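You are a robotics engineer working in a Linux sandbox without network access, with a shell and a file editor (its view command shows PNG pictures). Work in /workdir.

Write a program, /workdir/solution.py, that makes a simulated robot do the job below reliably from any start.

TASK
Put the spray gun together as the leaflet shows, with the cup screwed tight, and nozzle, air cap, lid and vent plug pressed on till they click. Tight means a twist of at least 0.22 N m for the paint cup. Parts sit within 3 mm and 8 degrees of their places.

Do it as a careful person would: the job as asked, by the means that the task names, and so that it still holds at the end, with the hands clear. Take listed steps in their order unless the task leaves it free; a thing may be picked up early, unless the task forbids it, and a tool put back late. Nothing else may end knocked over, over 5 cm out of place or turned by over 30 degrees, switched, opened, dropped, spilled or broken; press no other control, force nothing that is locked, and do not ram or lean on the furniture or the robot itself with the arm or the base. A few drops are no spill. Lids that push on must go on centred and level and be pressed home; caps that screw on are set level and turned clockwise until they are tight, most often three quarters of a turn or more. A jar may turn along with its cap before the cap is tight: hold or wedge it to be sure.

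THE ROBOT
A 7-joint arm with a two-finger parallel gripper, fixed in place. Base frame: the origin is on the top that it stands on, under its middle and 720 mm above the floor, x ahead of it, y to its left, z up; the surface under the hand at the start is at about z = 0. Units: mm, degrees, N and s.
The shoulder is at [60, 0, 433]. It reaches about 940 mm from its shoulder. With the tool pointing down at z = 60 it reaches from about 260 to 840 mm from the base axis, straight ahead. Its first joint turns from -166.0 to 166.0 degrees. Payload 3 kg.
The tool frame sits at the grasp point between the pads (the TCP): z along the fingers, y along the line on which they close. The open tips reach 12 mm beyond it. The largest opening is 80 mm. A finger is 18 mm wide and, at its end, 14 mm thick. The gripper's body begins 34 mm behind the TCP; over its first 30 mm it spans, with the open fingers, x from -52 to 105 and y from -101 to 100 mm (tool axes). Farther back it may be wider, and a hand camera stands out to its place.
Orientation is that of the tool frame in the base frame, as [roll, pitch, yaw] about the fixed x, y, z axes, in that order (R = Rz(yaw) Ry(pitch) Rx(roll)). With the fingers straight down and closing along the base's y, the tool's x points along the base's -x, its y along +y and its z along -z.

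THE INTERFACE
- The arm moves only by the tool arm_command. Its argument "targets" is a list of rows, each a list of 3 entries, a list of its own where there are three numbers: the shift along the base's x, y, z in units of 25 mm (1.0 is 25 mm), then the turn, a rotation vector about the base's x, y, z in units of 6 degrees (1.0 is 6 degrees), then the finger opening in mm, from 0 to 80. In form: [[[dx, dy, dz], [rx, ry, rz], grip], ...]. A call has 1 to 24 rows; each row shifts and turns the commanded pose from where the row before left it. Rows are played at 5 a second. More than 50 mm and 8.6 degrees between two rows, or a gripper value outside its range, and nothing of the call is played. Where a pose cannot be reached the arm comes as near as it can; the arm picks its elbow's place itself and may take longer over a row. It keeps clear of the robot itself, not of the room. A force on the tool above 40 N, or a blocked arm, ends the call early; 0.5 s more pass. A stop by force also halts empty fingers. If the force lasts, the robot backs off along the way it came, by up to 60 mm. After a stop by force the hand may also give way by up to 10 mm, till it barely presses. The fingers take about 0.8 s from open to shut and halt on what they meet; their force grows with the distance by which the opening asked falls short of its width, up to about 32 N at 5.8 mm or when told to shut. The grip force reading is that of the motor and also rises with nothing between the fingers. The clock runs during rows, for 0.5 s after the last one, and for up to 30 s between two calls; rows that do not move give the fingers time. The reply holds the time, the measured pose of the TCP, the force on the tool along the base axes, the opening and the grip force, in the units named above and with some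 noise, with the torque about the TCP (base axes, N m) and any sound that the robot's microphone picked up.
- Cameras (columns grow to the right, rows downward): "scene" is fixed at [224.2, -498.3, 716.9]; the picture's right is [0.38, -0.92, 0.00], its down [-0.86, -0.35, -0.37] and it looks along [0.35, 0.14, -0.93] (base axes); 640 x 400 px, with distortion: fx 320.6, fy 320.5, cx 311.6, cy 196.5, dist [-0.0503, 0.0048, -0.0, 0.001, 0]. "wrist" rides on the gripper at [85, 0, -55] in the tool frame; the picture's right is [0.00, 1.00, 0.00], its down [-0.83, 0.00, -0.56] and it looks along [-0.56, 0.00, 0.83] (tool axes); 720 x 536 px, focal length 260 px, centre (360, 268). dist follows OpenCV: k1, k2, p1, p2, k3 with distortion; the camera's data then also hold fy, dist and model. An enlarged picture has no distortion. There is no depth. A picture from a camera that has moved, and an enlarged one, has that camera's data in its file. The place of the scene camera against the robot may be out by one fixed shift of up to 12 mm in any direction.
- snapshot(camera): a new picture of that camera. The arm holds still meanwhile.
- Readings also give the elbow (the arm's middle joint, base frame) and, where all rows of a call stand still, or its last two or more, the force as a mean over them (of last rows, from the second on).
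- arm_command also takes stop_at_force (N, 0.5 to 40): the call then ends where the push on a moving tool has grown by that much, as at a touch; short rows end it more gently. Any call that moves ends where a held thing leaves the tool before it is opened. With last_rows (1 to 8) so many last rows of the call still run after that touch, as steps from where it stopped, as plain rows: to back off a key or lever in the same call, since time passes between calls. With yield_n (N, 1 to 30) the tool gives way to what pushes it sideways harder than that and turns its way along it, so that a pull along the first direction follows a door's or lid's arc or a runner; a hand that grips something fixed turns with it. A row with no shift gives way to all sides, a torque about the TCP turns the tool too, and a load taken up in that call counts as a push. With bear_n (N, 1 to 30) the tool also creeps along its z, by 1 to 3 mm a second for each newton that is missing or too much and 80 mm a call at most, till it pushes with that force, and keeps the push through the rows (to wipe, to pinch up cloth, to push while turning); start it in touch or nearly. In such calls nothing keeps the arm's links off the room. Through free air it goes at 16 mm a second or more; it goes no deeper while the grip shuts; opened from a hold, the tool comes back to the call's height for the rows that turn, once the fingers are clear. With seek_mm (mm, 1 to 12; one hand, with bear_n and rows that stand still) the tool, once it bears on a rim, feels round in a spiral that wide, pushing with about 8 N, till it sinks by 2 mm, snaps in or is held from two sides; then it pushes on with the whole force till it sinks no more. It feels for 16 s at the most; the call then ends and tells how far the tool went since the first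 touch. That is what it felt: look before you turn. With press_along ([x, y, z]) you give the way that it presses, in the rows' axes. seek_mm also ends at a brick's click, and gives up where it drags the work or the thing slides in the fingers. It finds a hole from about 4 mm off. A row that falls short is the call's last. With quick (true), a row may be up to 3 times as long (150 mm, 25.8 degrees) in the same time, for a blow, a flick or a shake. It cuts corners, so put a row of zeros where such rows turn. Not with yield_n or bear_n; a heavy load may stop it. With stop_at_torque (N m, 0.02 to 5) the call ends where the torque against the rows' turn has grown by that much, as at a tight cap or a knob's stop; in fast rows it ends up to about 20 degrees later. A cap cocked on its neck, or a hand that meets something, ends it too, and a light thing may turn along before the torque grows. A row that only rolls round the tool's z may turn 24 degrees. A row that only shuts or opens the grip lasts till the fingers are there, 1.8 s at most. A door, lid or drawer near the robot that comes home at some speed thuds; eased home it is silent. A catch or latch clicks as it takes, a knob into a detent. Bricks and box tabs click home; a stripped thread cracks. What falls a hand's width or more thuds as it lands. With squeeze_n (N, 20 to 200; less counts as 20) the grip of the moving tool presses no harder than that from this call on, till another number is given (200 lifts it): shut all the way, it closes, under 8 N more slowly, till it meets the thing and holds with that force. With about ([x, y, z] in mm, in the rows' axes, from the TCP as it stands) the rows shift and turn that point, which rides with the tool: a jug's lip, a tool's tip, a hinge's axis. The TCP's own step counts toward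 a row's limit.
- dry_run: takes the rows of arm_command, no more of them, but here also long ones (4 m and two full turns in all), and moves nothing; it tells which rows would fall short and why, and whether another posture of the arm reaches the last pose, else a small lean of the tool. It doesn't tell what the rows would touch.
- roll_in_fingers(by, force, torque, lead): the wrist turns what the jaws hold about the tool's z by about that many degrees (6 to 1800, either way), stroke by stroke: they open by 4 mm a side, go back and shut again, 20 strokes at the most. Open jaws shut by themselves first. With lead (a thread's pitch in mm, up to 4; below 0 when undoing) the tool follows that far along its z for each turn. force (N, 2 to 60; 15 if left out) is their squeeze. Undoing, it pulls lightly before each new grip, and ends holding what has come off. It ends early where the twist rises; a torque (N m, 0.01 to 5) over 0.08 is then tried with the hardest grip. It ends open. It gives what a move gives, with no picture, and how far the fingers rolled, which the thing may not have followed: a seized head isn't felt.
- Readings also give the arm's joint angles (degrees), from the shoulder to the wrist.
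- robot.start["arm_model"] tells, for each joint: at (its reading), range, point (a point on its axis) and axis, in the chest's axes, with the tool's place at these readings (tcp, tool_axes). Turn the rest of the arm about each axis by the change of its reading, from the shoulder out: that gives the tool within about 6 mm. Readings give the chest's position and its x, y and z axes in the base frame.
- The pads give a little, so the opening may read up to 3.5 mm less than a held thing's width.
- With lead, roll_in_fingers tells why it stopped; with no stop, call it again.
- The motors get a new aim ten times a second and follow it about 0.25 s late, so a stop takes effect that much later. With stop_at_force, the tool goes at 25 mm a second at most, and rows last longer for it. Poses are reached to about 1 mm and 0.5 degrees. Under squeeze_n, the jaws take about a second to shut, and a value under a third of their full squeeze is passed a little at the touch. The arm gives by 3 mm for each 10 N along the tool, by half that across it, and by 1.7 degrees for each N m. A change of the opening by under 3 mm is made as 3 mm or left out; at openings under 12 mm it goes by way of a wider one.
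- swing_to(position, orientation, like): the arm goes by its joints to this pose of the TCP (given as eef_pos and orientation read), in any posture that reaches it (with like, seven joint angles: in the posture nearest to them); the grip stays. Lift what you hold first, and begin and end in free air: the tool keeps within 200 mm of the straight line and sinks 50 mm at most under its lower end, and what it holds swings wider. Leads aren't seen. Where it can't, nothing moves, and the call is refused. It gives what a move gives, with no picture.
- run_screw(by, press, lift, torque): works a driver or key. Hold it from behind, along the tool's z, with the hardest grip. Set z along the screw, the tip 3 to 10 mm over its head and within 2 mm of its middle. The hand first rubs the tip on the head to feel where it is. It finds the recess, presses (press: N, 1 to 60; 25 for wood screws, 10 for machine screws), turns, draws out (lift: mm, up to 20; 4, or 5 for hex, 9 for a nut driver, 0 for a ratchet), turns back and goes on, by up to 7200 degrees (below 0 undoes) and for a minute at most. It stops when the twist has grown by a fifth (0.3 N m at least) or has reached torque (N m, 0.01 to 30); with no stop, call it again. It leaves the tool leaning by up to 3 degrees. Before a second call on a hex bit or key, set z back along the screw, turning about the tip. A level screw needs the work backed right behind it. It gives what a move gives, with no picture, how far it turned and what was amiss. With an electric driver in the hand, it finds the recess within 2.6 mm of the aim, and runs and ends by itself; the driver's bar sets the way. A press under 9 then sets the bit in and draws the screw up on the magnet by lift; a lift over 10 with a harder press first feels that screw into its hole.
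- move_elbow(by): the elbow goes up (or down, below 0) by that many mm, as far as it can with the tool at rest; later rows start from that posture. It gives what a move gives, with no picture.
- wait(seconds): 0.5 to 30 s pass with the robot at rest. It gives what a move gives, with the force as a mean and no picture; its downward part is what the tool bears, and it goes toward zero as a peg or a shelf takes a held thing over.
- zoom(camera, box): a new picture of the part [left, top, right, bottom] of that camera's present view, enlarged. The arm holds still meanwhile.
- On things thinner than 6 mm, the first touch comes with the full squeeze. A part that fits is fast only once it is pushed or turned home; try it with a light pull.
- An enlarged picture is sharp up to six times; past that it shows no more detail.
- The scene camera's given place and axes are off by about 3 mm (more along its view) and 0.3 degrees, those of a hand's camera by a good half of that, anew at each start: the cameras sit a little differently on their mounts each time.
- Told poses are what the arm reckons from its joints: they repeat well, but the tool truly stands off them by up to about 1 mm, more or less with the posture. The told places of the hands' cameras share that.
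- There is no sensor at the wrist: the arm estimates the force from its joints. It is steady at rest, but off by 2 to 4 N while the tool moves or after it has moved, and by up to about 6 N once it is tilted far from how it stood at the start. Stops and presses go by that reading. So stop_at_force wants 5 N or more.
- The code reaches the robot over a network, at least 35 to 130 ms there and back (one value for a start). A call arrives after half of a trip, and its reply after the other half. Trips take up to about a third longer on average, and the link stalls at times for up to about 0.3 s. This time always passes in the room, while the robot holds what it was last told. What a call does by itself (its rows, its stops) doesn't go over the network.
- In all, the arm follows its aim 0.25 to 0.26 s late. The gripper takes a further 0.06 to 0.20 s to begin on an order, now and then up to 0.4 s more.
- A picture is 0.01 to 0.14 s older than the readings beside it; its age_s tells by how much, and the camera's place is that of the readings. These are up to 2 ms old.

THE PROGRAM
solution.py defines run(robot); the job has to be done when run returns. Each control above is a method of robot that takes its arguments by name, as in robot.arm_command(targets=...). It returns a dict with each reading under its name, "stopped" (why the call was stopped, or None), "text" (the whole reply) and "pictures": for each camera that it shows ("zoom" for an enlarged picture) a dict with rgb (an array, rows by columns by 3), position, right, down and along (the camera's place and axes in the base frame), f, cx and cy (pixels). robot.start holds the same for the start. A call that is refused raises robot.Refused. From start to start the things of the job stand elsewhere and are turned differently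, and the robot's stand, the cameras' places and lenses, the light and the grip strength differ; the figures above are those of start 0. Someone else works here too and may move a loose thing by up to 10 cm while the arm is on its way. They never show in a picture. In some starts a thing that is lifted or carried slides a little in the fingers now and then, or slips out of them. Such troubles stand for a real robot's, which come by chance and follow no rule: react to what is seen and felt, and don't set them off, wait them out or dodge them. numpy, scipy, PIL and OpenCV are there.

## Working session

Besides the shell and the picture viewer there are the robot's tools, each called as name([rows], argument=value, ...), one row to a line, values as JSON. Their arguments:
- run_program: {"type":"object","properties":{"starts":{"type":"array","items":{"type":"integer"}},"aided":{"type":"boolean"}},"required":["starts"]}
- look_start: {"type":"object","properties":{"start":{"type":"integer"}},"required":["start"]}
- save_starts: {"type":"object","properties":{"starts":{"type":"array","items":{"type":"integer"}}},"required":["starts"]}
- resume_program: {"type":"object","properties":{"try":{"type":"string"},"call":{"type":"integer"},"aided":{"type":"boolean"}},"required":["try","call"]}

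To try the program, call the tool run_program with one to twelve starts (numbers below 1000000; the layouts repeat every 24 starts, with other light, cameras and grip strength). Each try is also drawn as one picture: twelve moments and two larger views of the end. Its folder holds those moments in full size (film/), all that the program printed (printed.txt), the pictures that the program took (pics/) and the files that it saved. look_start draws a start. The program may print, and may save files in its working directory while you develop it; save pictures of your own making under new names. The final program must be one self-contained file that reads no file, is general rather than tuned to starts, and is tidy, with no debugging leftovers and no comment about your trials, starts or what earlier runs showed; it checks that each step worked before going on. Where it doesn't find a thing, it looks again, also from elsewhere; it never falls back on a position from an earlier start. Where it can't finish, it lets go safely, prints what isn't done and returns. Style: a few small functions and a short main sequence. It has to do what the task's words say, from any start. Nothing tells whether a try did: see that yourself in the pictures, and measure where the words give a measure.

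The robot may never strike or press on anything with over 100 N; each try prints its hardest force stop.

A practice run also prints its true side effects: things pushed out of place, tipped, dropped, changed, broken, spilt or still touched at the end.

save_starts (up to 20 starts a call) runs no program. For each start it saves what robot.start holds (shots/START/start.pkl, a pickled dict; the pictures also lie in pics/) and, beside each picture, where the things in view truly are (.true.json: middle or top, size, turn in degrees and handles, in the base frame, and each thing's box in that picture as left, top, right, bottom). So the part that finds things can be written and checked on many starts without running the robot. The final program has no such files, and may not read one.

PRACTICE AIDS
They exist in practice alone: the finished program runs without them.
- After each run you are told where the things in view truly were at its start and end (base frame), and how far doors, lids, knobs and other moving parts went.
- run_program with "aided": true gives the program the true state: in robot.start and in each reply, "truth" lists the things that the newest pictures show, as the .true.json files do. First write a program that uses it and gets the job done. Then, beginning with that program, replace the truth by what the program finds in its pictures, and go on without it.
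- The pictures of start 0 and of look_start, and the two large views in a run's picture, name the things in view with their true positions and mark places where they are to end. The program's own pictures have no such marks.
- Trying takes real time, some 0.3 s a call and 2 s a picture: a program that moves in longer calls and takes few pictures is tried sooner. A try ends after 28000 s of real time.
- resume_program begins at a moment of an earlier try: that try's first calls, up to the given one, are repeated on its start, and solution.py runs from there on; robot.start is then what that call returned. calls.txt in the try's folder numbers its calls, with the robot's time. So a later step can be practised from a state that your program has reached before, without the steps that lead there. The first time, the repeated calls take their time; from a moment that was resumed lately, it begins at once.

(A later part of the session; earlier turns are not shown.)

```bash
cd /workdir; cat src/37_models.py src/38_bench.py src/39_parts.py src/40_arm.py
```

```text
# ---------------------------------------------------------------- the gun and the finger pads

# The gun's frame: origin on the table under the inlet, x along the barrel to the nose, z up.
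BARREL = frame((0, 0, 125), X, Y)
GUN = Shape(
    [Lathe([(0, -97.5), (6.9, -97.5), (7.9, -96.5), (7.9, -77.5), (10.8, -77.5), (11.8, -76.5), (11.8, 30.7),
            (17.3, 30.7), (17.3, 37.5), (13.45, 37.5), (13.45, 44.9), (12.45, 45.9), (6.3, 45.9), (5.25, 44.9),
            (5.25, 37.8), (0, 37.8)], BARREL),
     Lathe([(0, 125), (13.75, 125), (13.75, 146.3), (9.4, 146.3), (9.4, 158.6), (7.9, 160.1), (6.1, 160.1),
            (6.1, 140), (0, 140)])],
    blocks=[rod(BASE, (23.5, 0, 125), (29.5, 0, 125), 21.5), rod(BASE, (-47, 0, 125), (-47, -26, 125), 7.5),
            box(BASE, (-92, -3.5, 150), (-58, 3.5, 162)), box(BASE, (-68, -3.5, 135), (-58, 3.5, 162)),
            box(BASE, (-72, -11, 60), (-42, 11, 118))])

# The edges of one dark finger pad that the hand camera sees, with y from the pad's face.
PAD_EDGES = np.array([[(8.77, 1.2, 9.3), (8.77, 7.5, 9.3)], [(8.77, 1, -5.64), (8.77, 7.5, -5.64)],
                      [(-8.77, 0.7, -5.64), (-8.77, 7, -5.64)], [(8.77, 9.29, 8), (8.77, 9.29, -4)],
                      [(7, 8.17, -5.64), (-6, 8.17, -5.64)], [(-8.77, -0.05, -4.5), (-8.77, -0.05, 0)]])


def mount_from_pads(picture):
    """The true place of the camera on the tool, from a picture of the two pads, and how well they fit."""
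    pad = PAD_EDGES + [0, picture.opening / 2, 0]
    tool, picture.tool = picture.tool, None
    seen, share = fit(Shape(lines=np.vstack([pad, pad * [1, -1, 1]])), tool, [picture], (3, 3, 3, 0.17, 0.17, 0.17), 7)
    picture.tool = tool
    return inverse(seen) @ picture.pose, share


# ---------------------------------------------------------------- the bench round the gun

def gun_blocks(gun):
    blocks = [rod(gun @ BARREL, (0, 0, start), (0, 0, end), radius) for start, end, radius in
              ((-98, 30, 12), (23.5, 30, 21.5), (30, 37.5, 17.4), (37.5, 46, 13.5))]
    return blocks + [
        rod(gun, (0, 0, 125), (0, 0, 146.3), 14), rod(gun, (0, 0, 146), (0, 0, 160), 9.5),
        rod(gun, (-47, 0, 125), (-47, -26, 125), 8), box(gun, (-94, -4, 135), (-57, 4, 163)),
        box(gun @ shift((-56, 0, 120)) @ spin(Y, 14), (-14, -11, -92), (14, 11, 0)),
        box(gun, (-38, -5, 50), (-17, 5, 115)), box(gun, (-96, -19, 0), (-60, 16, 34))]


def fixture_blocks(gun):
    """The gun's foot plate, the jig with its peg and the tray with its rails."""
    blocks = [box(gun, (-123, -40, 0), (37, 40, 5)), box(gun, (-350, -80, 0), (-190, 40, 18)),
              rod(gun, (-270, -55, 18), (-270, -55, 26), 12.5), rod(gun, (-270, -55, 26), (-270, -55, 35), 8),
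              box(gun, (175, -55, 0), (325, 15, 18))]
    blocks += [rod(gun, (x, y, 5), (x, y, 9), 6) for x in (-111, 26) for y in (-30, 30)]
    return blocks + [box(gun, (200, -31, 18), (230, -9, 21)), box(gun, (270, -35, 18), (310, -5, 21))]


class Bench:
    """The gun and the fixed things round it."""

    def __init__(self, room, gun):
        self.gun = gun
        self.fixtures = fixture_blocks(gun)
        room.things.update(gun=gun_blocks(gun), fixtures=self.fixtures, wall=[box(gun, (-2000, 435, 0), (2000, 900, 2000))])

    def on_table(self, points):
        p = local(self.gun, points)
        return (np.abs(p[..., 0] - 10) < 670) & (p[..., 1] > -395) & (p[..., 1] < 430)

    def height_under(self, point):
        """The height of the table, or of the fixture on it, at a point."""
        tops = [block.pose[2, 3] + block.half[2] for block in self.fixtures
                if block_distance(block, [(point[0], point[1], block.pose[2, 3])])[0] < 0]
        return max(tops, default=0.0) + 0.5


def leaflet_blocks(foot):
    return [box(foot @ spin(X, -27), (-216, -5, -5), (216, 25, 303)), box(foot, (-216, 120, 0), (216, 205, 255)),
            box(foot, (-216, 60, 0), (216, 130, 125))]


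# ---------------------------------------------------------------- the parts

Grasp = namedtuple("Grasp", "cost held width")


class Part:
    """A part of the gun. Its frame has the origin at the end that goes on first, and z back along its axis.

    bands are the (from, to, radius) stretches where the fingers may hold it; lean is the best angle between the
    fingers and the way it goes on; seat is its place in the gun's frame; depth is how far it is guided before that.
    """

    def __init__(self, name, outline, bands, lean, seat, depth, horns=()):
        self.name, self.bands, self.lean, self.seat, self.depth = name, bands, lean, seat, depth
        self.shape = Shape([Lathe(outline)] + [Lathe([(0, 26), (3, 26), (3, 34), (0, 35)], shift(at)) for at in horns])
        self.outline = np.array(outline, float)
        self.length, self.radius = 35.0 if horns else self.outline[:, 1].max(), self.outline[:, 0].max()
        self.rolls = (0, 180) if horns else range(0, 360, 15)
        self.slices = [(26, 35, 16.5)] * bool(horns)
        for a, b in zip(self.outline, self.outline[1:]):
            steps = np.linspace(a, b, int(abs(b[0] - a[0]) / 4) + 2)
            self.slices += [(p[1], q[1], max(p[0], q[0])) for p, q in zip(steps, steps[1:]) if q[1] > p[1]]

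    def middle(self, pose):
        return carry(pose, (0, 0, self.length / 2))

    def corners(self, pose, margin=0.0):
        sides = [-self.radius - margin, self.radius + margin]
        return carry(pose, grid(sides, sides, [-margin, self.length + margin]))

    def blocks(self, pose):
        return [rod(pose, (0, 0, low), (0, 0, high), radius) for low, high, radius in self.slices]

    def skin(self, pose):
        """Points round its outside, as balls without size."""
        rings = {(h, radius) for low, high, radius in self.slices for h in np.linspace(low, high, int((high - low) / 12) + 2)}
        points = [radius * heading(angle) + h * Z for h, radius in rings for angle in np.linspace(0, 360, int(radius / 2) + 7)[1:]]
        return np.column_stack([carry(pose, points), np.zeros(len(points))])

    @cached_property
    def rests(self):
        """Its poses at rest on a level surface through the origin, with its middle on the z axis."""
        rows, columns = np.nonzero(self.shape.lathes[0].section)
        weight = np.array([0, np.average(rows, weights=columns) * Lathe.CELL + self.shape.lathes[0].low])
        corners = np.array([(side * radius, h) for radius, h in self.outline for side in (-1, 1)]
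                           + [(side * 16, 35) for side in (-1, 1) if len(self.rolls) == 2])
        hull, poses = ConvexHull(corners), []
        for ends, (*down, offset) in zip(corners[hull.simplices], hull.equations):
            along = (ends - weight) @ unit(ends[1] - ends[0])
            if down[0] > -1e-6 and along[1] - along[0] > 4 and along[0] < 1.5 and along[1] > -1.5:
                axis = np.array([down[0], 0, -down[1]])
                pose = frame(-offset * Z - axis * [1, 0, 0] * self.length / 2, axis, Y)
                if all(angle_between(axis, other[:3, 2]) > 5 for other in poses):
                    poses.append(pose)
        return poses

    @cached_property
    def grasps(self):
        """The ways to hold it: its pose in the tool frame, with the fingers closing along its x."""
        found, blocks = [], self.blocks(BASE)
        for rank, (low, high, radius) in enumerate(self.bands):
            band = np.arange(low + 0.125, high, 0.25)
            hand = hand_balls(2 * radius + 1.5)
            swept = np.vstack([hand[:, :3] - back * Z for back in (0, 4, 8, 14, 22, 32)])
            for lean in range(-135, 136, 15):
                ahead = spin(Y, lean)[:3, 2]
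                for anchor in np.linspace(low, high, int((high - low) / 6) + 2) if lean else [high]:
                    for depth in np.arange(3, 10, 1.5) if lean else np.arange(-8, 10, 0.5):
                        held = frame(depth * Z + anchor * ahead, -ahead, Y)
                        touch = carry(held, band[:, None] * Z)
                        touch = touch[(np.abs(touch[:, 0]) < 8.5) & (np.abs(touch[:, 2] - 3) < 9)]
                        wanted = min(high - low, 14)
                        if len(touch) / 4 < 0.55 * wanted:
                            continue
                        if gap_to(blocks, local(held, swept)[None], np.tile(hand[:, 3], 6))[0] > 0.5:
                            cost = (3 * rank + abs(lean - self.lean) / 30 + 4 * max(0, 1 - len(touch) / 4 / wanted)
                                    + (norm(touch.mean(0) - 3 * Z) / 8) ** 2)
                            found.append(Grasp(cost, held, 2 * radius))
        return found


def upright(height):
    return shift((0, 0, height))


NOZZLE = Part("nozzle", [(0, 0), (4, 0), (5, 1), (5, 7.8), (9.35, 7.8), (9.35, 18.65), (6.9, 18.65), (2.05, 21.2),
                         (1.75, 25.75), (0, 25.75)], [(8, 18.6, 9.4)], -90, BARREL @ upright(38), 8)
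CAP = Part("air cap", [(13.6, 22), (13.6, 1), (14.6, 0), (17.2, 0), (17.2, 22.05), (16.9, 26.1), (2.8, 26.1), (2.8, 22)],
           [(1, 25, 17.2)], -90, BARREL @ upright(38), 26, horns=[(13, 0, 0), (-13, 0, 0)])
STRAINER = Part("strainer", [(0, 0), (5.7, 0), (5.7, 11.5), (8.5, 11.5), (8.5, 13.3), (5.45, 13.3), (5.45, 37.5), (0, 37.5)],
                [(15, 37.5, 5.5)], 0, upright(148.5), 12)
SEAL = Part("seal", [(9.9, 4.5), (9.9, 0), (14.5, 0), (14.5, 4.5), (9.9, 4.5)], [(0, 4.5, 14.5)], 0, upright(146.3), 41)
CUP = Part("cup", [(10.9, 20), (10.9, 0), (14.6, 0), (14.6, 20.2), (25.1, 32.9), (25.1, 81.9), (22.8, 81.9), (22.8, 34)],
           [(36, 80, 25.1)], 60, upright(151), 36)
SIEVE = Part("sieve", [(0, 0), (16.5, 0), (21, 18), (24.8, 18), (24.8, 20), (19.45, 20), (14.75, 2.2), (4.5, 2.2),
                       (4.5, 31.8), (0, 31.8)], [(21, 31.8, 4.5)], 0, upright(215), 18)
LID = Part("lid", [(25.3, 8), (25.3, 0), (28.4, 0), (28.4, 10), (8.5, 31.2), (8.5, 36.1), (4.9, 36.1), (3.9, 35.1), (3.9, 28)],
           [(0, 10, 28.4)], 0, upright(226), 22)
PLUG = Part("vent plug", [(0, 0), (2.6, 0), (3.55, 1), (3.55, 8), (7.85, 8), (7.85, 19.8), (0, 19.8)], [(8, 19.8, 7.9)],
            45, upright(254), 8)
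PARTS = [NOZZLE, CAP, STRAINER, SEAL, CUP, SIEVE, LID, PLUG]


# ---------------------------------------------------------------- the arm

MOUNT = frame((85, 0, -55), (-0.5623, 0, 0.8269), Y)
LENS = (259.6, 360.0, 268.0)
PICTURE_SIZE = np.array([720, 536])


def tool_for_view(target, look, up, distance):
    """The tool pose at which the hand camera sees the target in the part of its picture that the hand leaves free."""
    camera = frame(target - unit(look) * distance, look, np.cross(up, look)) @ spin(X, -10)
    return camera @ inverse(MOUNT)


class Arm:
    """Moves the robot and keeps its latest readings."""

    def __init__(self, robot, room):
        self.robot, self.room = robot, room
        self.opening = 80.0
        self.load = np.zeros((0, 4))
        self.heard = ""
        self.read(robot.start)
        self.told_mount = inverse(self.pose) @ Picture(robot.start["pictures"]["wrist"]).pose
        self.mount = self.told_mount

    def read(self, reply):
        self.pose = shift(reply["eef_pos"])
        self.pose[:3, :3] = Rotation.from_euler("xyz", reply["orientation"], degrees=True).as_matrix()
        self.posture = np.radians(reply["joint angles"])
        self.width = reply["gripper_width"]
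        self.force = np.array(reply["ft_force"], float)
        self.torque = np.array(reply["wrist_torque"], float)
        return reply

    def call(self, control, **arguments):
        try:
            reply = getattr(self.robot, control)(**arguments)
        except self.robot.Refused as refusal:
            raise Trouble(f"{control} was refused: {refusal}") from None
        self.heard += " ".join(line for line in reply.get("text", "").splitlines() if "click" in line)
        return self.read(reply) if "eef_pos" in reply else reply

    def balls(self):
        return np.vstack([hand_balls(self.width), self.load])

    def rows(self, pose, step, turn):
        move, rotation = difference(self.pose, pose)
        count = int(max(norm(move) / step, norm(rotation) / turn)) + 1
        return [[(move / count / 25).tolist(), (rotation / count / 6).tolist(), self.opening]] * count

    def play(self, rows, **options):
        """Play rows of any number; gives the reason if they were stopped."""
        for first in range(0, len(rows), 24):
            stopped = self.call("arm_command", targets=rows[first:first + 24], **options)["stopped"]
            if stopped:
                return stopped
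        return None

    def line(self, pose, step=25.0, turn=7.0, **options):
        return self.play(self.rows(pose, step, turn), **options)

    def rest(self, count=1, **options):
        return self.play([[[0, 0, 0], [0, 0, 0], self.opening]] * count, **options)

    def grip(self, opening, **options):
        self.opening = float(opening)
        self.rest(1, **options)

    def travel(self, pose, posture):
        """Swing to a tool pose, in this posture, round all obstacles."""
        path = self.room.route(self.posture, posture, self.balls())
        if path is None:
            raise Trouble("no free path")
        for leg in [leg for a, b in zip(path, path[1:]) for leg in gentle_legs(a, b)]:
            axes, origins = link_frames(leg[None])
            reply = self.call("swing_to", position=origins[6][0].tolist(), like=np.degrees(leg).tolist(),
                              orientation=Rotation.from_matrix(axes[6][0]).as_euler("xyz", degrees=True).tolist())
            if reply["stopped"]:
                raise Trouble("a swing was stopped: " + reply["stopped"])
        if norm(self.pose[:3, 3] - pose[:3, 3]) > 5:
            raise Trouble("a swing fell short")

    def choose(self, options, balls=None, effort=40):
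        """Of (cost, poses) options, the index and the first posture of the cheapest that the arm can follow."""
        balls = self.balls() if balls is None else balls
        found = []
        for index in np.argsort([cost for cost, _ in options]):
            cost, poses = options[index]
            if found and (cost > min(found)[0] or len(found) >= effort):
                break
            postures, costs = self.room.postures_along(poses, balls)
            if len(postures):
                costs = cost + costs + 0.1 * norm(postures - self.posture)
                found.append((costs.min(), index, postures[np.argmin(costs)]))
        return sorted(found)

    def go_to_best(self, options):
        """Travel to the first pose of the best option that works; gives that option's index."""
        problem = Trouble("out of reach")
        for _, index, posture in self.choose(options)[:4]:
            try:
                self.travel(options[index][1][0], posture)
                return index
            except Trouble as trouble:
                problem = trouble
        raise problem

    def picture(self, points=None):
        """A picture of the hand camera, enlarged so that it just holds the points."""
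        if points is None:
            picture = Picture(self.call("snapshot", camera="wrist")["pictures"]["wrist"])
        else:
            seen = local(self.pose @ self.mount, points)
            pixels = np.clip(LENS[0] * seen[:, :2] / np.maximum(seen[:, 2:], 20) + LENS[1:], 0, PICTURE_SIZE)
            size = PICTURE_SIZE * np.clip(((np.ptp(pixels, axis=0) + 12) / PICTURE_SIZE).max(), 1 / 6, 1)
            corner = np.clip((pixels.min(0) + pixels.max(0) - size) / 2, 0, PICTURE_SIZE - size)
            area = np.concatenate([corner, corner + size]).round().astype(int).tolist()
            picture = Picture(self.call("zoom", camera="wrist", box=area)["pictures"]["zoom"])
        picture.tool = picture.pose @ inverse(self.told_mount)
        picture.pose = picture.tool @ self.mount
        picture.opening = self.width
        return picture
```

```bash
cd /workdir; cat src/45_finding.py src/50_planning.py dev/lib.py
```

```text
# ---------------------------------------------------------------- finding things in pictures

# The shades of each thing. A shade obeys rules that weigh (redness, blueness, lightness, 1) against the table.
COLOURS = {
    "gun": [[(-3, 3, 0, -2.2), (0, 6, 0, -2.2)]],
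    "leaflet": [[(0, 16, -2.5, -1.2), (0, 0, 4, 3.6)]],
    "nozzle": [[(0, -8, 1.8, -3.0), (-16, -8, 0, -0.2), (7, 1.8, 0, 1.0)]],
    "air cap": [[(4, 2, 0, -3.2)]],
    "strainer": [[(0, -6, 0, -2.4), (-9, -3, 0, -0.6), (6, 0, 0, 1.2)]],
    "seal": [[(-8, 0, 0, -1.6), (3.3, -10, 0, 0.6)]],
    "cup": [[(0, 18, -3.5, -1.3), (0, 0, 3, 2.7), (6, 0, 0, 2.0)]],
    "sieve": [[(10, 5, 0, -1.6), (-4, 0, 0, 6.0)], [(0, -12, 3.5, -2.8), (12, 2.5, 0, -0.8)]],
    "lid": [[(0, 9, -2, -1.6), (0, 0, -4, -2.2), (5, 0, 0, 1.7), (-5, 0, 0, 2.2)]],
    "vent plug": [[(-8, 0, 0, -2.0), (-3.3, 10, 0, -0.4), (0, -8, 0, 3.6)]]}
Sighting = namedtuple("Sighting", "score pose share", defaults=[0.0])


def match_outline(likeness, pixels):
    """Slide the area that the pixels fill over a likeness map; gives the best agreement and the shift to it."""
    rim, slide = 3, 12
    corner = pixels.min(0).round().astype(int) - rim
    spots = pixels.round().astype(int) - corner
    inside = np.zeros(spots.max(0)[::-1] + rim + 1, np.uint8)
    inside[spots[:, 1], spots[:, 0]] = 1
    inside = cv2.morphologyEx(inside, cv2.MORPH_CLOSE, np.ones((2, 2), np.uint8), anchor=(0, 0))
    around = cv2.dilate(inside, np.ones((2 * rim - 1, 2 * rim - 1), np.uint8)) - inside
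    template = (0.55 * inside / inside.sum() - 0.45 * around / around.sum()).astype(np.float32)
    move = np.array([[1, 0, slide - corner[0]], [0, 1, slide - corner[1]]], float)
    window = cv2.warpAffine(likeness, move, np.array(inside.shape[::-1]) + 2 * slide)
    _, best, _, where = cv2.minMaxLoc(cv2.matchTemplate(window, template, cv2.TM_CCORR))
    return best, np.array(where) - slide


def colour_matches(picture, name, cloud, size, poses, height_at, free, shrink):
    """Lay a thing in the given poses over the patches of its colour; for each patch, its best sightings.

    cloud is its coloured surface, size its rough radius; height_at gives the height of what it would rest on.
    """
    likeness = picture.likeness(COLOURS[name], shrink)
    likeness *= cv2.resize(free.astype(np.float32), likeness.shape[::-1], interpolation=cv2.INTER_AREA)
    patches = cv2.GaussianBlur(np.maximum(likeness, 0), (0, 0), 6)
    rows, columns = np.nonzero((patches == cv2.dilate(patches, np.ones((15, 15)))) & (patches > 0.07))
    found = []
    for k in np.argsort(-patches[rows, columns])[:7]:
        patch, matches = (np.array([columns[k], rows[k]]) + 0.5) * shrink - 0.5, []
        for pose in poses:
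            points = carry(pose, cloud)
            middle = points.mean(0)
            offset = picture.at_height(patch, height_at(patch, middle[2]) + middle[2]) - middle
            if not 3 < picture.f * size / norm(offset + middle - picture.eye) / shrink < 40:
                break
            score, slid = match_outline(likeness, (picture.project(points + offset) + 0.5) / shrink - 0.5)
            pixel = patch + slid * shrink
            offset = picture.at_height(pixel, height_at(pixel, middle[2]) + middle[2]) - middle
            matches.append(Sighting(score, shift(offset) @ pose))
        found.append(sorted(matches, key=lambda match: -match.score))
    return sorted((matches for matches in found if matches), key=lambda matches: -matches[0].score)


def pixel_grid(picture, step=4):
    columns, rows = np.meshgrid(*(np.arange(step / 2, size, step) for size in picture.rgb.shape[1::-1]))
    return np.dstack([columns, rows])


def gun_sightings(picture):
    """The places and headings at which the gun may stand in a picture, the likeliest first."""
    handle = carry(shift((-56, 0, 120)) @ spin(Y, 14), grid(np.arange(-13, 14, 2), (-10, 0, 10), np.arange(-90, 0, 2)))
    cloud = np.vstack([lathe.surface(2.0) for lathe in GUN.lathes] + [handle])
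    cloud = cloud[(cloud[:, 0] > -78) & (cloud[:, 0] < 38) & (cloud[:, 2] < 147)]
    pixels = pixel_grid(picture)
    free = picture.rays(pixels)[..., 2] < -0.25
    shrink = max(1.0, picture.f / norm(picture.at_height(np.array(picture.rgb.shape[1::-1]) / 2, 110) - picture.eye) / 0.5)
    poses = [spin(Z, angle) for angle in range(0, 360, 10)]
    return colour_matches(picture, "gun", cloud, 30, poses, lambda pixel, height: 0.0, free, shrink)


def alike(one, other):
    return (abs(one[2, 2] - other[2, 2]) < 0.01 and angle_between(one[:3, 0], other[:3, 0]) < 40)


def confirmed(matches, shape, picture, slack, reach, covers=()):
    """The sighting that does best when its colour match is joined by a fit of its edges."""
    tried = []
    for match in matches:
        if match.score > matches[0].score - 0.15 and len(tried) < 9 and not any(alike(match.pose, other.pose) for other in tried):
            tried.append(match)
    fitted = [(match.score, *fit(shape, match.pose, [picture], slack, reach, covers)) for match in tried]
    return max((Sighting((score + 2 * share) / 3, pose, share) for score, pose, share in fitted), key=lambda seen: seen.score)


def part_sightings(picture, part, bench, covers):
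    """The poses in which a part may lie on the bench in a picture, the likeliest first."""
    pixels = pixel_grid(picture)
    points = picture.at_height(pixels, 35.0).reshape(-1, 3)
    free = (bench.on_table(points) & ~picture.hidden(points, covers)).reshape(pixels.shape[:2])
    if not free.any():
        return []
    size = 0.75 * np.hypot(part.radius, part.length / 2)
    shrink = max(1.0, picture.f * size / np.median(norm(points[free.ravel()] - picture.eye)) / 11)
    cloud = part.shape.lathes[0].surface(size / 16)
    cloud = cloud[cloud[:, 2] < 22.1] if part is CAP else cloud
    poses = [spin(Z, angle) @ rest for rest in part.rests for angle in range(0, 360 if abs(rest[2, 2]) < 0.99 else 1, 15)]

    def height_at(pixel, middle):
        return next(z for z in (26, 18, 5, 0) if bench.height_under(picture.at_height(pixel, z + middle)) >= z)

    found = colour_matches(picture, part.name, cloud, size, poses, height_at, free, shrink)
    found = [confirmed(matches, part.shape, picture, (3, 3, 0.5, 2, 2, 8), 0.3 * size, covers)
             for matches in found[:3] if matches[0].score > 0.3]
    return sorted(found, key=lambda seen: -seen.score)


LEAFLET_SLOPE = spin(X, -27)
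LEAFLET = Shape(lines=carry(LEAFLET_SLOPE, [[(-210, 0, 4), (0, 0, 4)], [(0, 0, 4), (210, 0, 4)], [(-210, 0, 5), (-210, 0, 290)],
                                            [(210, 0, 5), (210, 0, 290)], [(-210, 0, 297), (210, 0, 297)]]))


def find_leaflet(picture, gun):
    """The pose of the middle of the leaflet's foot, from its white edges against the table, and how well they match."""
    pixels = pixel_grid(picture)
    free = ~picture.hidden(picture.at_height(pixels, 0.0).reshape(-1, 3)).reshape(pixels.shape[:2])
    likeness = picture.likeness(COLOURS["leaflet"]) * cv2.resize(free.astype(np.float32), picture.rgb.shape[1::-1])
    edge = np.vstack([grid(np.linspace(-200, 200, 24), [0], [4]), grid([-210, 210], [0], np.linspace(15, 150, 8))])
    inward = np.where(edge[:, 2:] < 5, Z, -np.sign(edge[:, :1]) * X)
    points = carry(LEAFLET_SLOPE, np.array([edge + 6 * inward, edge - 7 * inward]))
    spots = grid(np.arange(-200, 201, 6), np.arange(60, 330, 4), [0])
    best = Sighting(-1.0, gun)
    for angle in range(-24, 25, 2):
        placed = carry(gun, spots[:, None, None] + carry(spin(Z, angle), points))
        pixels = picture.project(placed).reshape(len(spots), -1, 2).astype(np.float32)
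        inside, outside = np.split(cv2.remap(likeness, pixels, None, cv2.INTER_LINEAR), 2, axis=1)
        scores = (inside - outside).mean(1) / 2
        if scores.max() > best.score:
            best = Sighting(scores.max(), gun @ shift(spots[scores.argmax()]) @ spin(Z, angle))
    return best


# ---------------------------------------------------------------- choosing how to take and set a part

BACK_OFF = 42.0
LIFT = 14.0
STAND_OFF = 12.0


def tilt_cost(pose):
    return (angle_between(pose[..., :3, 2], -Z) / 75) ** 2


def backed(tool, distance):
    return tool @ shift((0, 0, -distance))


def fingers_between(*openings):
    return np.vstack([hand_balls(openings[0])] + [hand_balls(opening)[len(HAND_BALLS):] for opening in openings[1:]])


def least_gap(room, ways, balls, without):
    """For each way (ways, poses, 4, 4), the least clearance along it."""
    return room.tool_gap(ways.reshape(-1, 4, 4), balls, without).reshape(len(ways), -1).min(1)


def ways_to_set(room, part, seat, held, width, rolls=None):
    """Options (cost, poses) for bringing a held part to its seat and taking the hand away."""
    tools = np.array([seat @ spin(Z, roll) @ inverse(held) for roll in rolls or part.rolls])
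    out = [shift(seat[:3, 2] * distance) @ tools for distance in np.linspace(part.depth + STAND_OFF + 25, 0, 5)]
    back = [backed(tools, distance) for distance in (12, 28, BACK_OFF)]
    balls = fingers_between(width + 8, width)
    gaps = least_gap(room, np.stack(out + back, 1), balls, [part.name])
    far_gaps = least_gap(room, np.stack(out + back, 1), balls[balls[:, 3] > 7.5], [part.name])
    costs = tilt_cost(tools) + 2 * np.maximum(0, 1 - gaps / 3) + 2 * np.maximum(0, 1 - far_gaps / 12)
    return [(costs[k], [out[0][k], out[2][k], tools[k], back[-1][k]]) for k in np.flatnonzero((gaps > 0.2) & (far_gaps > 2.5))]


def ways_to_take(room, part, pose):
    """Yields batches of (cost, grasp, tool pose, opening) for taking a part, the likelier ones first."""
    rolls = np.array([pose @ spin(Z, roll) for roll in range(0, 360, 10)])
    if abs(pose[2, 2]) < 0.9:
        rolls = rolls @ spin(Z, np.degrees(np.arctan2(-pose[2, 0], pose[2, 1])))
    tools = (rolls[None] @ inverse(np.array([grasp.held for grasp in part.grasps]))[:, None]).reshape(-1, 4, 4)
    grasps = np.repeat(np.arange(len(part.grasps)), len(rolls))
    costs = np.array([grasp.cost for grasp in part.grasps])[grasps] + tilt_cost(tools) + 2 * np.abs(tools[:, 2, 1])
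    hand = hand_balls(2 * part.bands[0][2])
    above = (tools[:, 2, :3] @ hand[:, :3].T + tools[:, 2, 3:] - hand[:, 3]).min(1) > 0.7
    order = [k for k in np.argsort(costs) if above[k]]
    for first in range(0, len(order), 150):
        batch, found = np.array(order[first:first + 150]), []
        for width in {part.grasps[g].width for g in grasps[batch]}:
            same = batch[[part.grasps[g].width == width for g in grasps[batch]]]
            ways = np.stack([backed(tools[same], d) for d in (0, 8, 20)] + [shift(LIFT * Z) @ backed(tools[same], d) for d in (0, BACK_OFF)], 1)
            for spare, extra in ((12, 0.0), (5, 1.0)):
                balls = fingers_between(min(80, width + spare), width)
                gaps = least_gap(room, ways, balls, [part.name])
                side_gaps = least_gap(room, shift(3 * Z) @ ways, balls, [part.name])
                far_gaps = least_gap(room, ways, balls[balls[:, 3] > 7.5], [part.name])
                total = (costs[same] + extra + 1.5 * np.maximum(0, 1 - gaps / 1.5) + 3 * np.maximum(0, 1 - side_gaps / 4)
                         + 2 * np.maximum(0, 1 - far_gaps / 12))
                found += [(total[k], grasps[same[k]], tools[same[k]], min(80, width + spare))
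                          for k in np.flatnonzero((gaps > 0.7) & (far_gaps > 3))]
        yield costs[batch[0]], sorted(found, key=lambda way: way[0])


def plan_taking(arm, part, pose, seat):
    """The best ways (cost, grasp, tool pose, opening, posture) to take a part so that it can also be set on the seat."""
    plans, setting = [], {}

    def cost_of_setting(grasp, held):
        options = ways_to_set(arm.room, part, seat, held, grasp.width)
        chosen = arm.choose(options, hand_balls(grasp.width), effort=3)
        return chosen[0][0] if chosen else np.inf

    def bound():
        return min(plan[0] for plan in plans) - min(setting.values()) - 0.3 if plans else np.inf

    for least, ways in ways_to_take(arm.room, part, pose):
        if least > bound() or len(plans) > 40:
            break
        for cost, index, tool, opening in ways:
            if cost > bound() or len(plans) > 40:
                break
            grasp, held = part.grasps[index], inverse(tool) @ pose
            key = (index, round(held[1, 0], 1) if len(part.rolls) == 2 else 0)
            if key not in setting:
                setting[key] = cost_of_setting(grasp, held)
            if np.isfinite(setting[key]):
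                poses = [shift(LIFT * Z) @ backed(tool, BACK_OFF), backed(tool, 20), tool]
                for total, _, posture in arm.choose([(cost + setting[key], poses)], hand_balls(80)):
                    plans.append((total, grasp, tool, opening, posture))
    return sorted(plans, key=lambda plan: plan[0])


import glob,pickle,os,sys,time
for _f in sorted(glob.glob('/workdir/src/*.py'))+['/workdir/dev/truthtab.py']:
    exec(compile(open(_f).read(),_f,'exec'))
np.set_printoptions(precision=2,suppress=True,linewidth=200)
def loadpic(f):
    d=pickle.load(open(f,'rb')); p=Picture.__new__(Picture); p.__dict__.update(d)
    if p.rgb.ndim<3: p.rgb=cv2.imdecode(p.rgb,1)
    return p
def pic(i,name): return loadpic(f'/workdir/data/{i}/{name}.pkl')
def gun_true(i): return shift(TRUTH[i]['O'])@spin(Z,TRUTH[i]['a'])
FULL={'nozzle':'fluid nozzle','cap':'air cap','strainer':'paint strainer','seal':'cup seal','cup':'paint cup','sieve':'cup sieve','lid':'cup lid','plug':'vent plug'}
def sheet(ims,cols,w,out='/workdir/tmp/a.png',labels=None):
    h=int(w*536/720); L=[]
    for k,im in enumerate(ims):
        if im.ndim==2: im=np.dstack([im]*3)
        c=cv2.resize(np.ascontiguousarray(im[:,:,::-1]),(w,h),interpolation=cv2.INTER_AREA)
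        cv2.putText(c,str(labels[k] if labels else k),(3,13),0,0.45,(0,0,0),3); cv2.putText(c,str(labels[k] if labels else k),(3,13),0,0.45,(0,255,255),1); L.append(c)
    while len(L)%cols: L.append(L[0]*0)
    cv2.imwrite(out,np.vstack([np.hstack(L[i:i+cols]) for i in range(0,len(L),cols)]))
def overlay(p,items,covers=(),gamma=1.0,up=1):
    im=(255*(p.rgb/255.)**gamma).astype(np.uint8).copy()
    if up>1: im=cv2.resize(im,None,fx=up,fy=up,interpolation=cv2.INTER_CUBIC)
    for k,(shape,pose) in enumerate(items):
        P,T=shape.edges(local(pose,p.eye)); P=carry(pose,P); ok=~p.hidden(P,covers)
        for (x,y) in (p.project(P[ok])+0.5)*up-0.5:
            if abs(x)<5000 and abs(y)<5000: cv2.circle(im,(int(x*16),int(y*16)),20,[(255,0,255),(0,255,0),(0,255,255)][k%3],-1,cv2.LINE_AA,4)
    return im
if os.path.exists('/workdir/data/mounts.pkl'): MOUNTS=pickle.load(open('/workdir/data/mounts.pkl','rb'))
def cpic(i,name):
    p=pic(i,name); p.pose=p.tool@MOUNTS[i][0]; return p
def wire(p,blocks,im=None,col=(255,0,255),gamma=0.8):
    if im is None: im=(255*(p.rgb/255.)**gamma).astype(np.uint8).copy()
    for b in blocks:
        if b.round:
            a=np.linspace(0,2*np.pi,25); L=[np.column_stack([np.cos(a),np.sin(a),0*a+s])*b.half for s in(-1,1)]
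        else:
            C=grid([-1,1],[-1,1],[-1,1]); L=[np.array([c,d])*b.half for c in C for d in C if (c!=d).sum()==1 and c.sum()<d.sum()]
        for l in L:
            W=carry(b.pose,l)
            if local(p.pose,W)[:,2].min()>5: cv2.polylines(im,[(p.project(W)*16).astype(np.int32)],False,col,1,cv2.LINE_AA,4)
    return im
SHORT=dict(zip(PARTS,'nozzle cap strainer seal cup sieve lid plug'.split()))
def true_pose(part,c,yaw,tilt):
    z=Z if tilt<45 else heading(yaw+(-90 if part is NOZZLE else 180))
    P=frame(c,z,np.cross(Z,z) if tilt>=45 else X); return P@shift((0,0,-part.length/2))
def tpose(i,part): return true_pose(part,*TRUTH[i]['T'][FULL[SHORT[part]]])
def leaflet_true(i):
    c,yaw,_=TRUTH[i]['T']['spray gun leaflet']; return shift((c[0],c[1],0))@spin(Z,yaw)
def scatter(sets,xr,yr,size=(760,760)):
    im=np.full((size[1],size[0],3),255,np.uint8); f=lambda x,y:(((x-xr[0])/(xr[1]-xr[0])*size[0]),((yr[1]-y)/(yr[1]-yr[0])*size[1]))
    for x in np.arange(np.ceil(xr[0]*2)/2,xr[1],0.5): a=int(f(x,0)[0]); im[:,a]=220; cv2.putText(im,'%.1f'%x,(a+2,size[1]-5),0,0.4,(0,0,0))
    for y in np.arange(np.ceil(yr[0]*2)/2,yr[1],0.5): a=min(int(f(0,y)[1]),size[1]-1); im[a]=220; cv2.putText(im,'%.1f'%y,(2,a-2),0,0.4,(0,0,0))
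    for (x,y,c) in sets:
        a,b=f(x,y); ok=(a>0)&(a<size[0]-2)&(b>0)&(b<size[1]-2); im[b[ok].astype(int),a[ok].astype(int)]=c[::-1]; im[b[ok].astype(int)+1,a[ok].astype(int)]=c[::-1]
    return im
def table_colour(p,G):
    px=p.project(carry(G,grid(np.arange(-450,450,15),np.arange(-280,120,15),[0]))); px=px[p.holds(px)].astype(int); return np.median(p.rgb[px[:,1],px[:,0]],0)
_tc={}
def cpic(i,name):
    p=pic(i,name); p.pose=p.tool@MOUNTS[i][0]
    if i not in _tc: _tc[i]=table_colour(pic(i,'survey0'),MOUNTS[i][1])
    p.table_colour=_tc[i]; return p
if os.path.exists('/workdir/data/leaflets.pkl'): LEAF=pickle.load(open('/workdir/data/leaflets.pkl','rb'))
```

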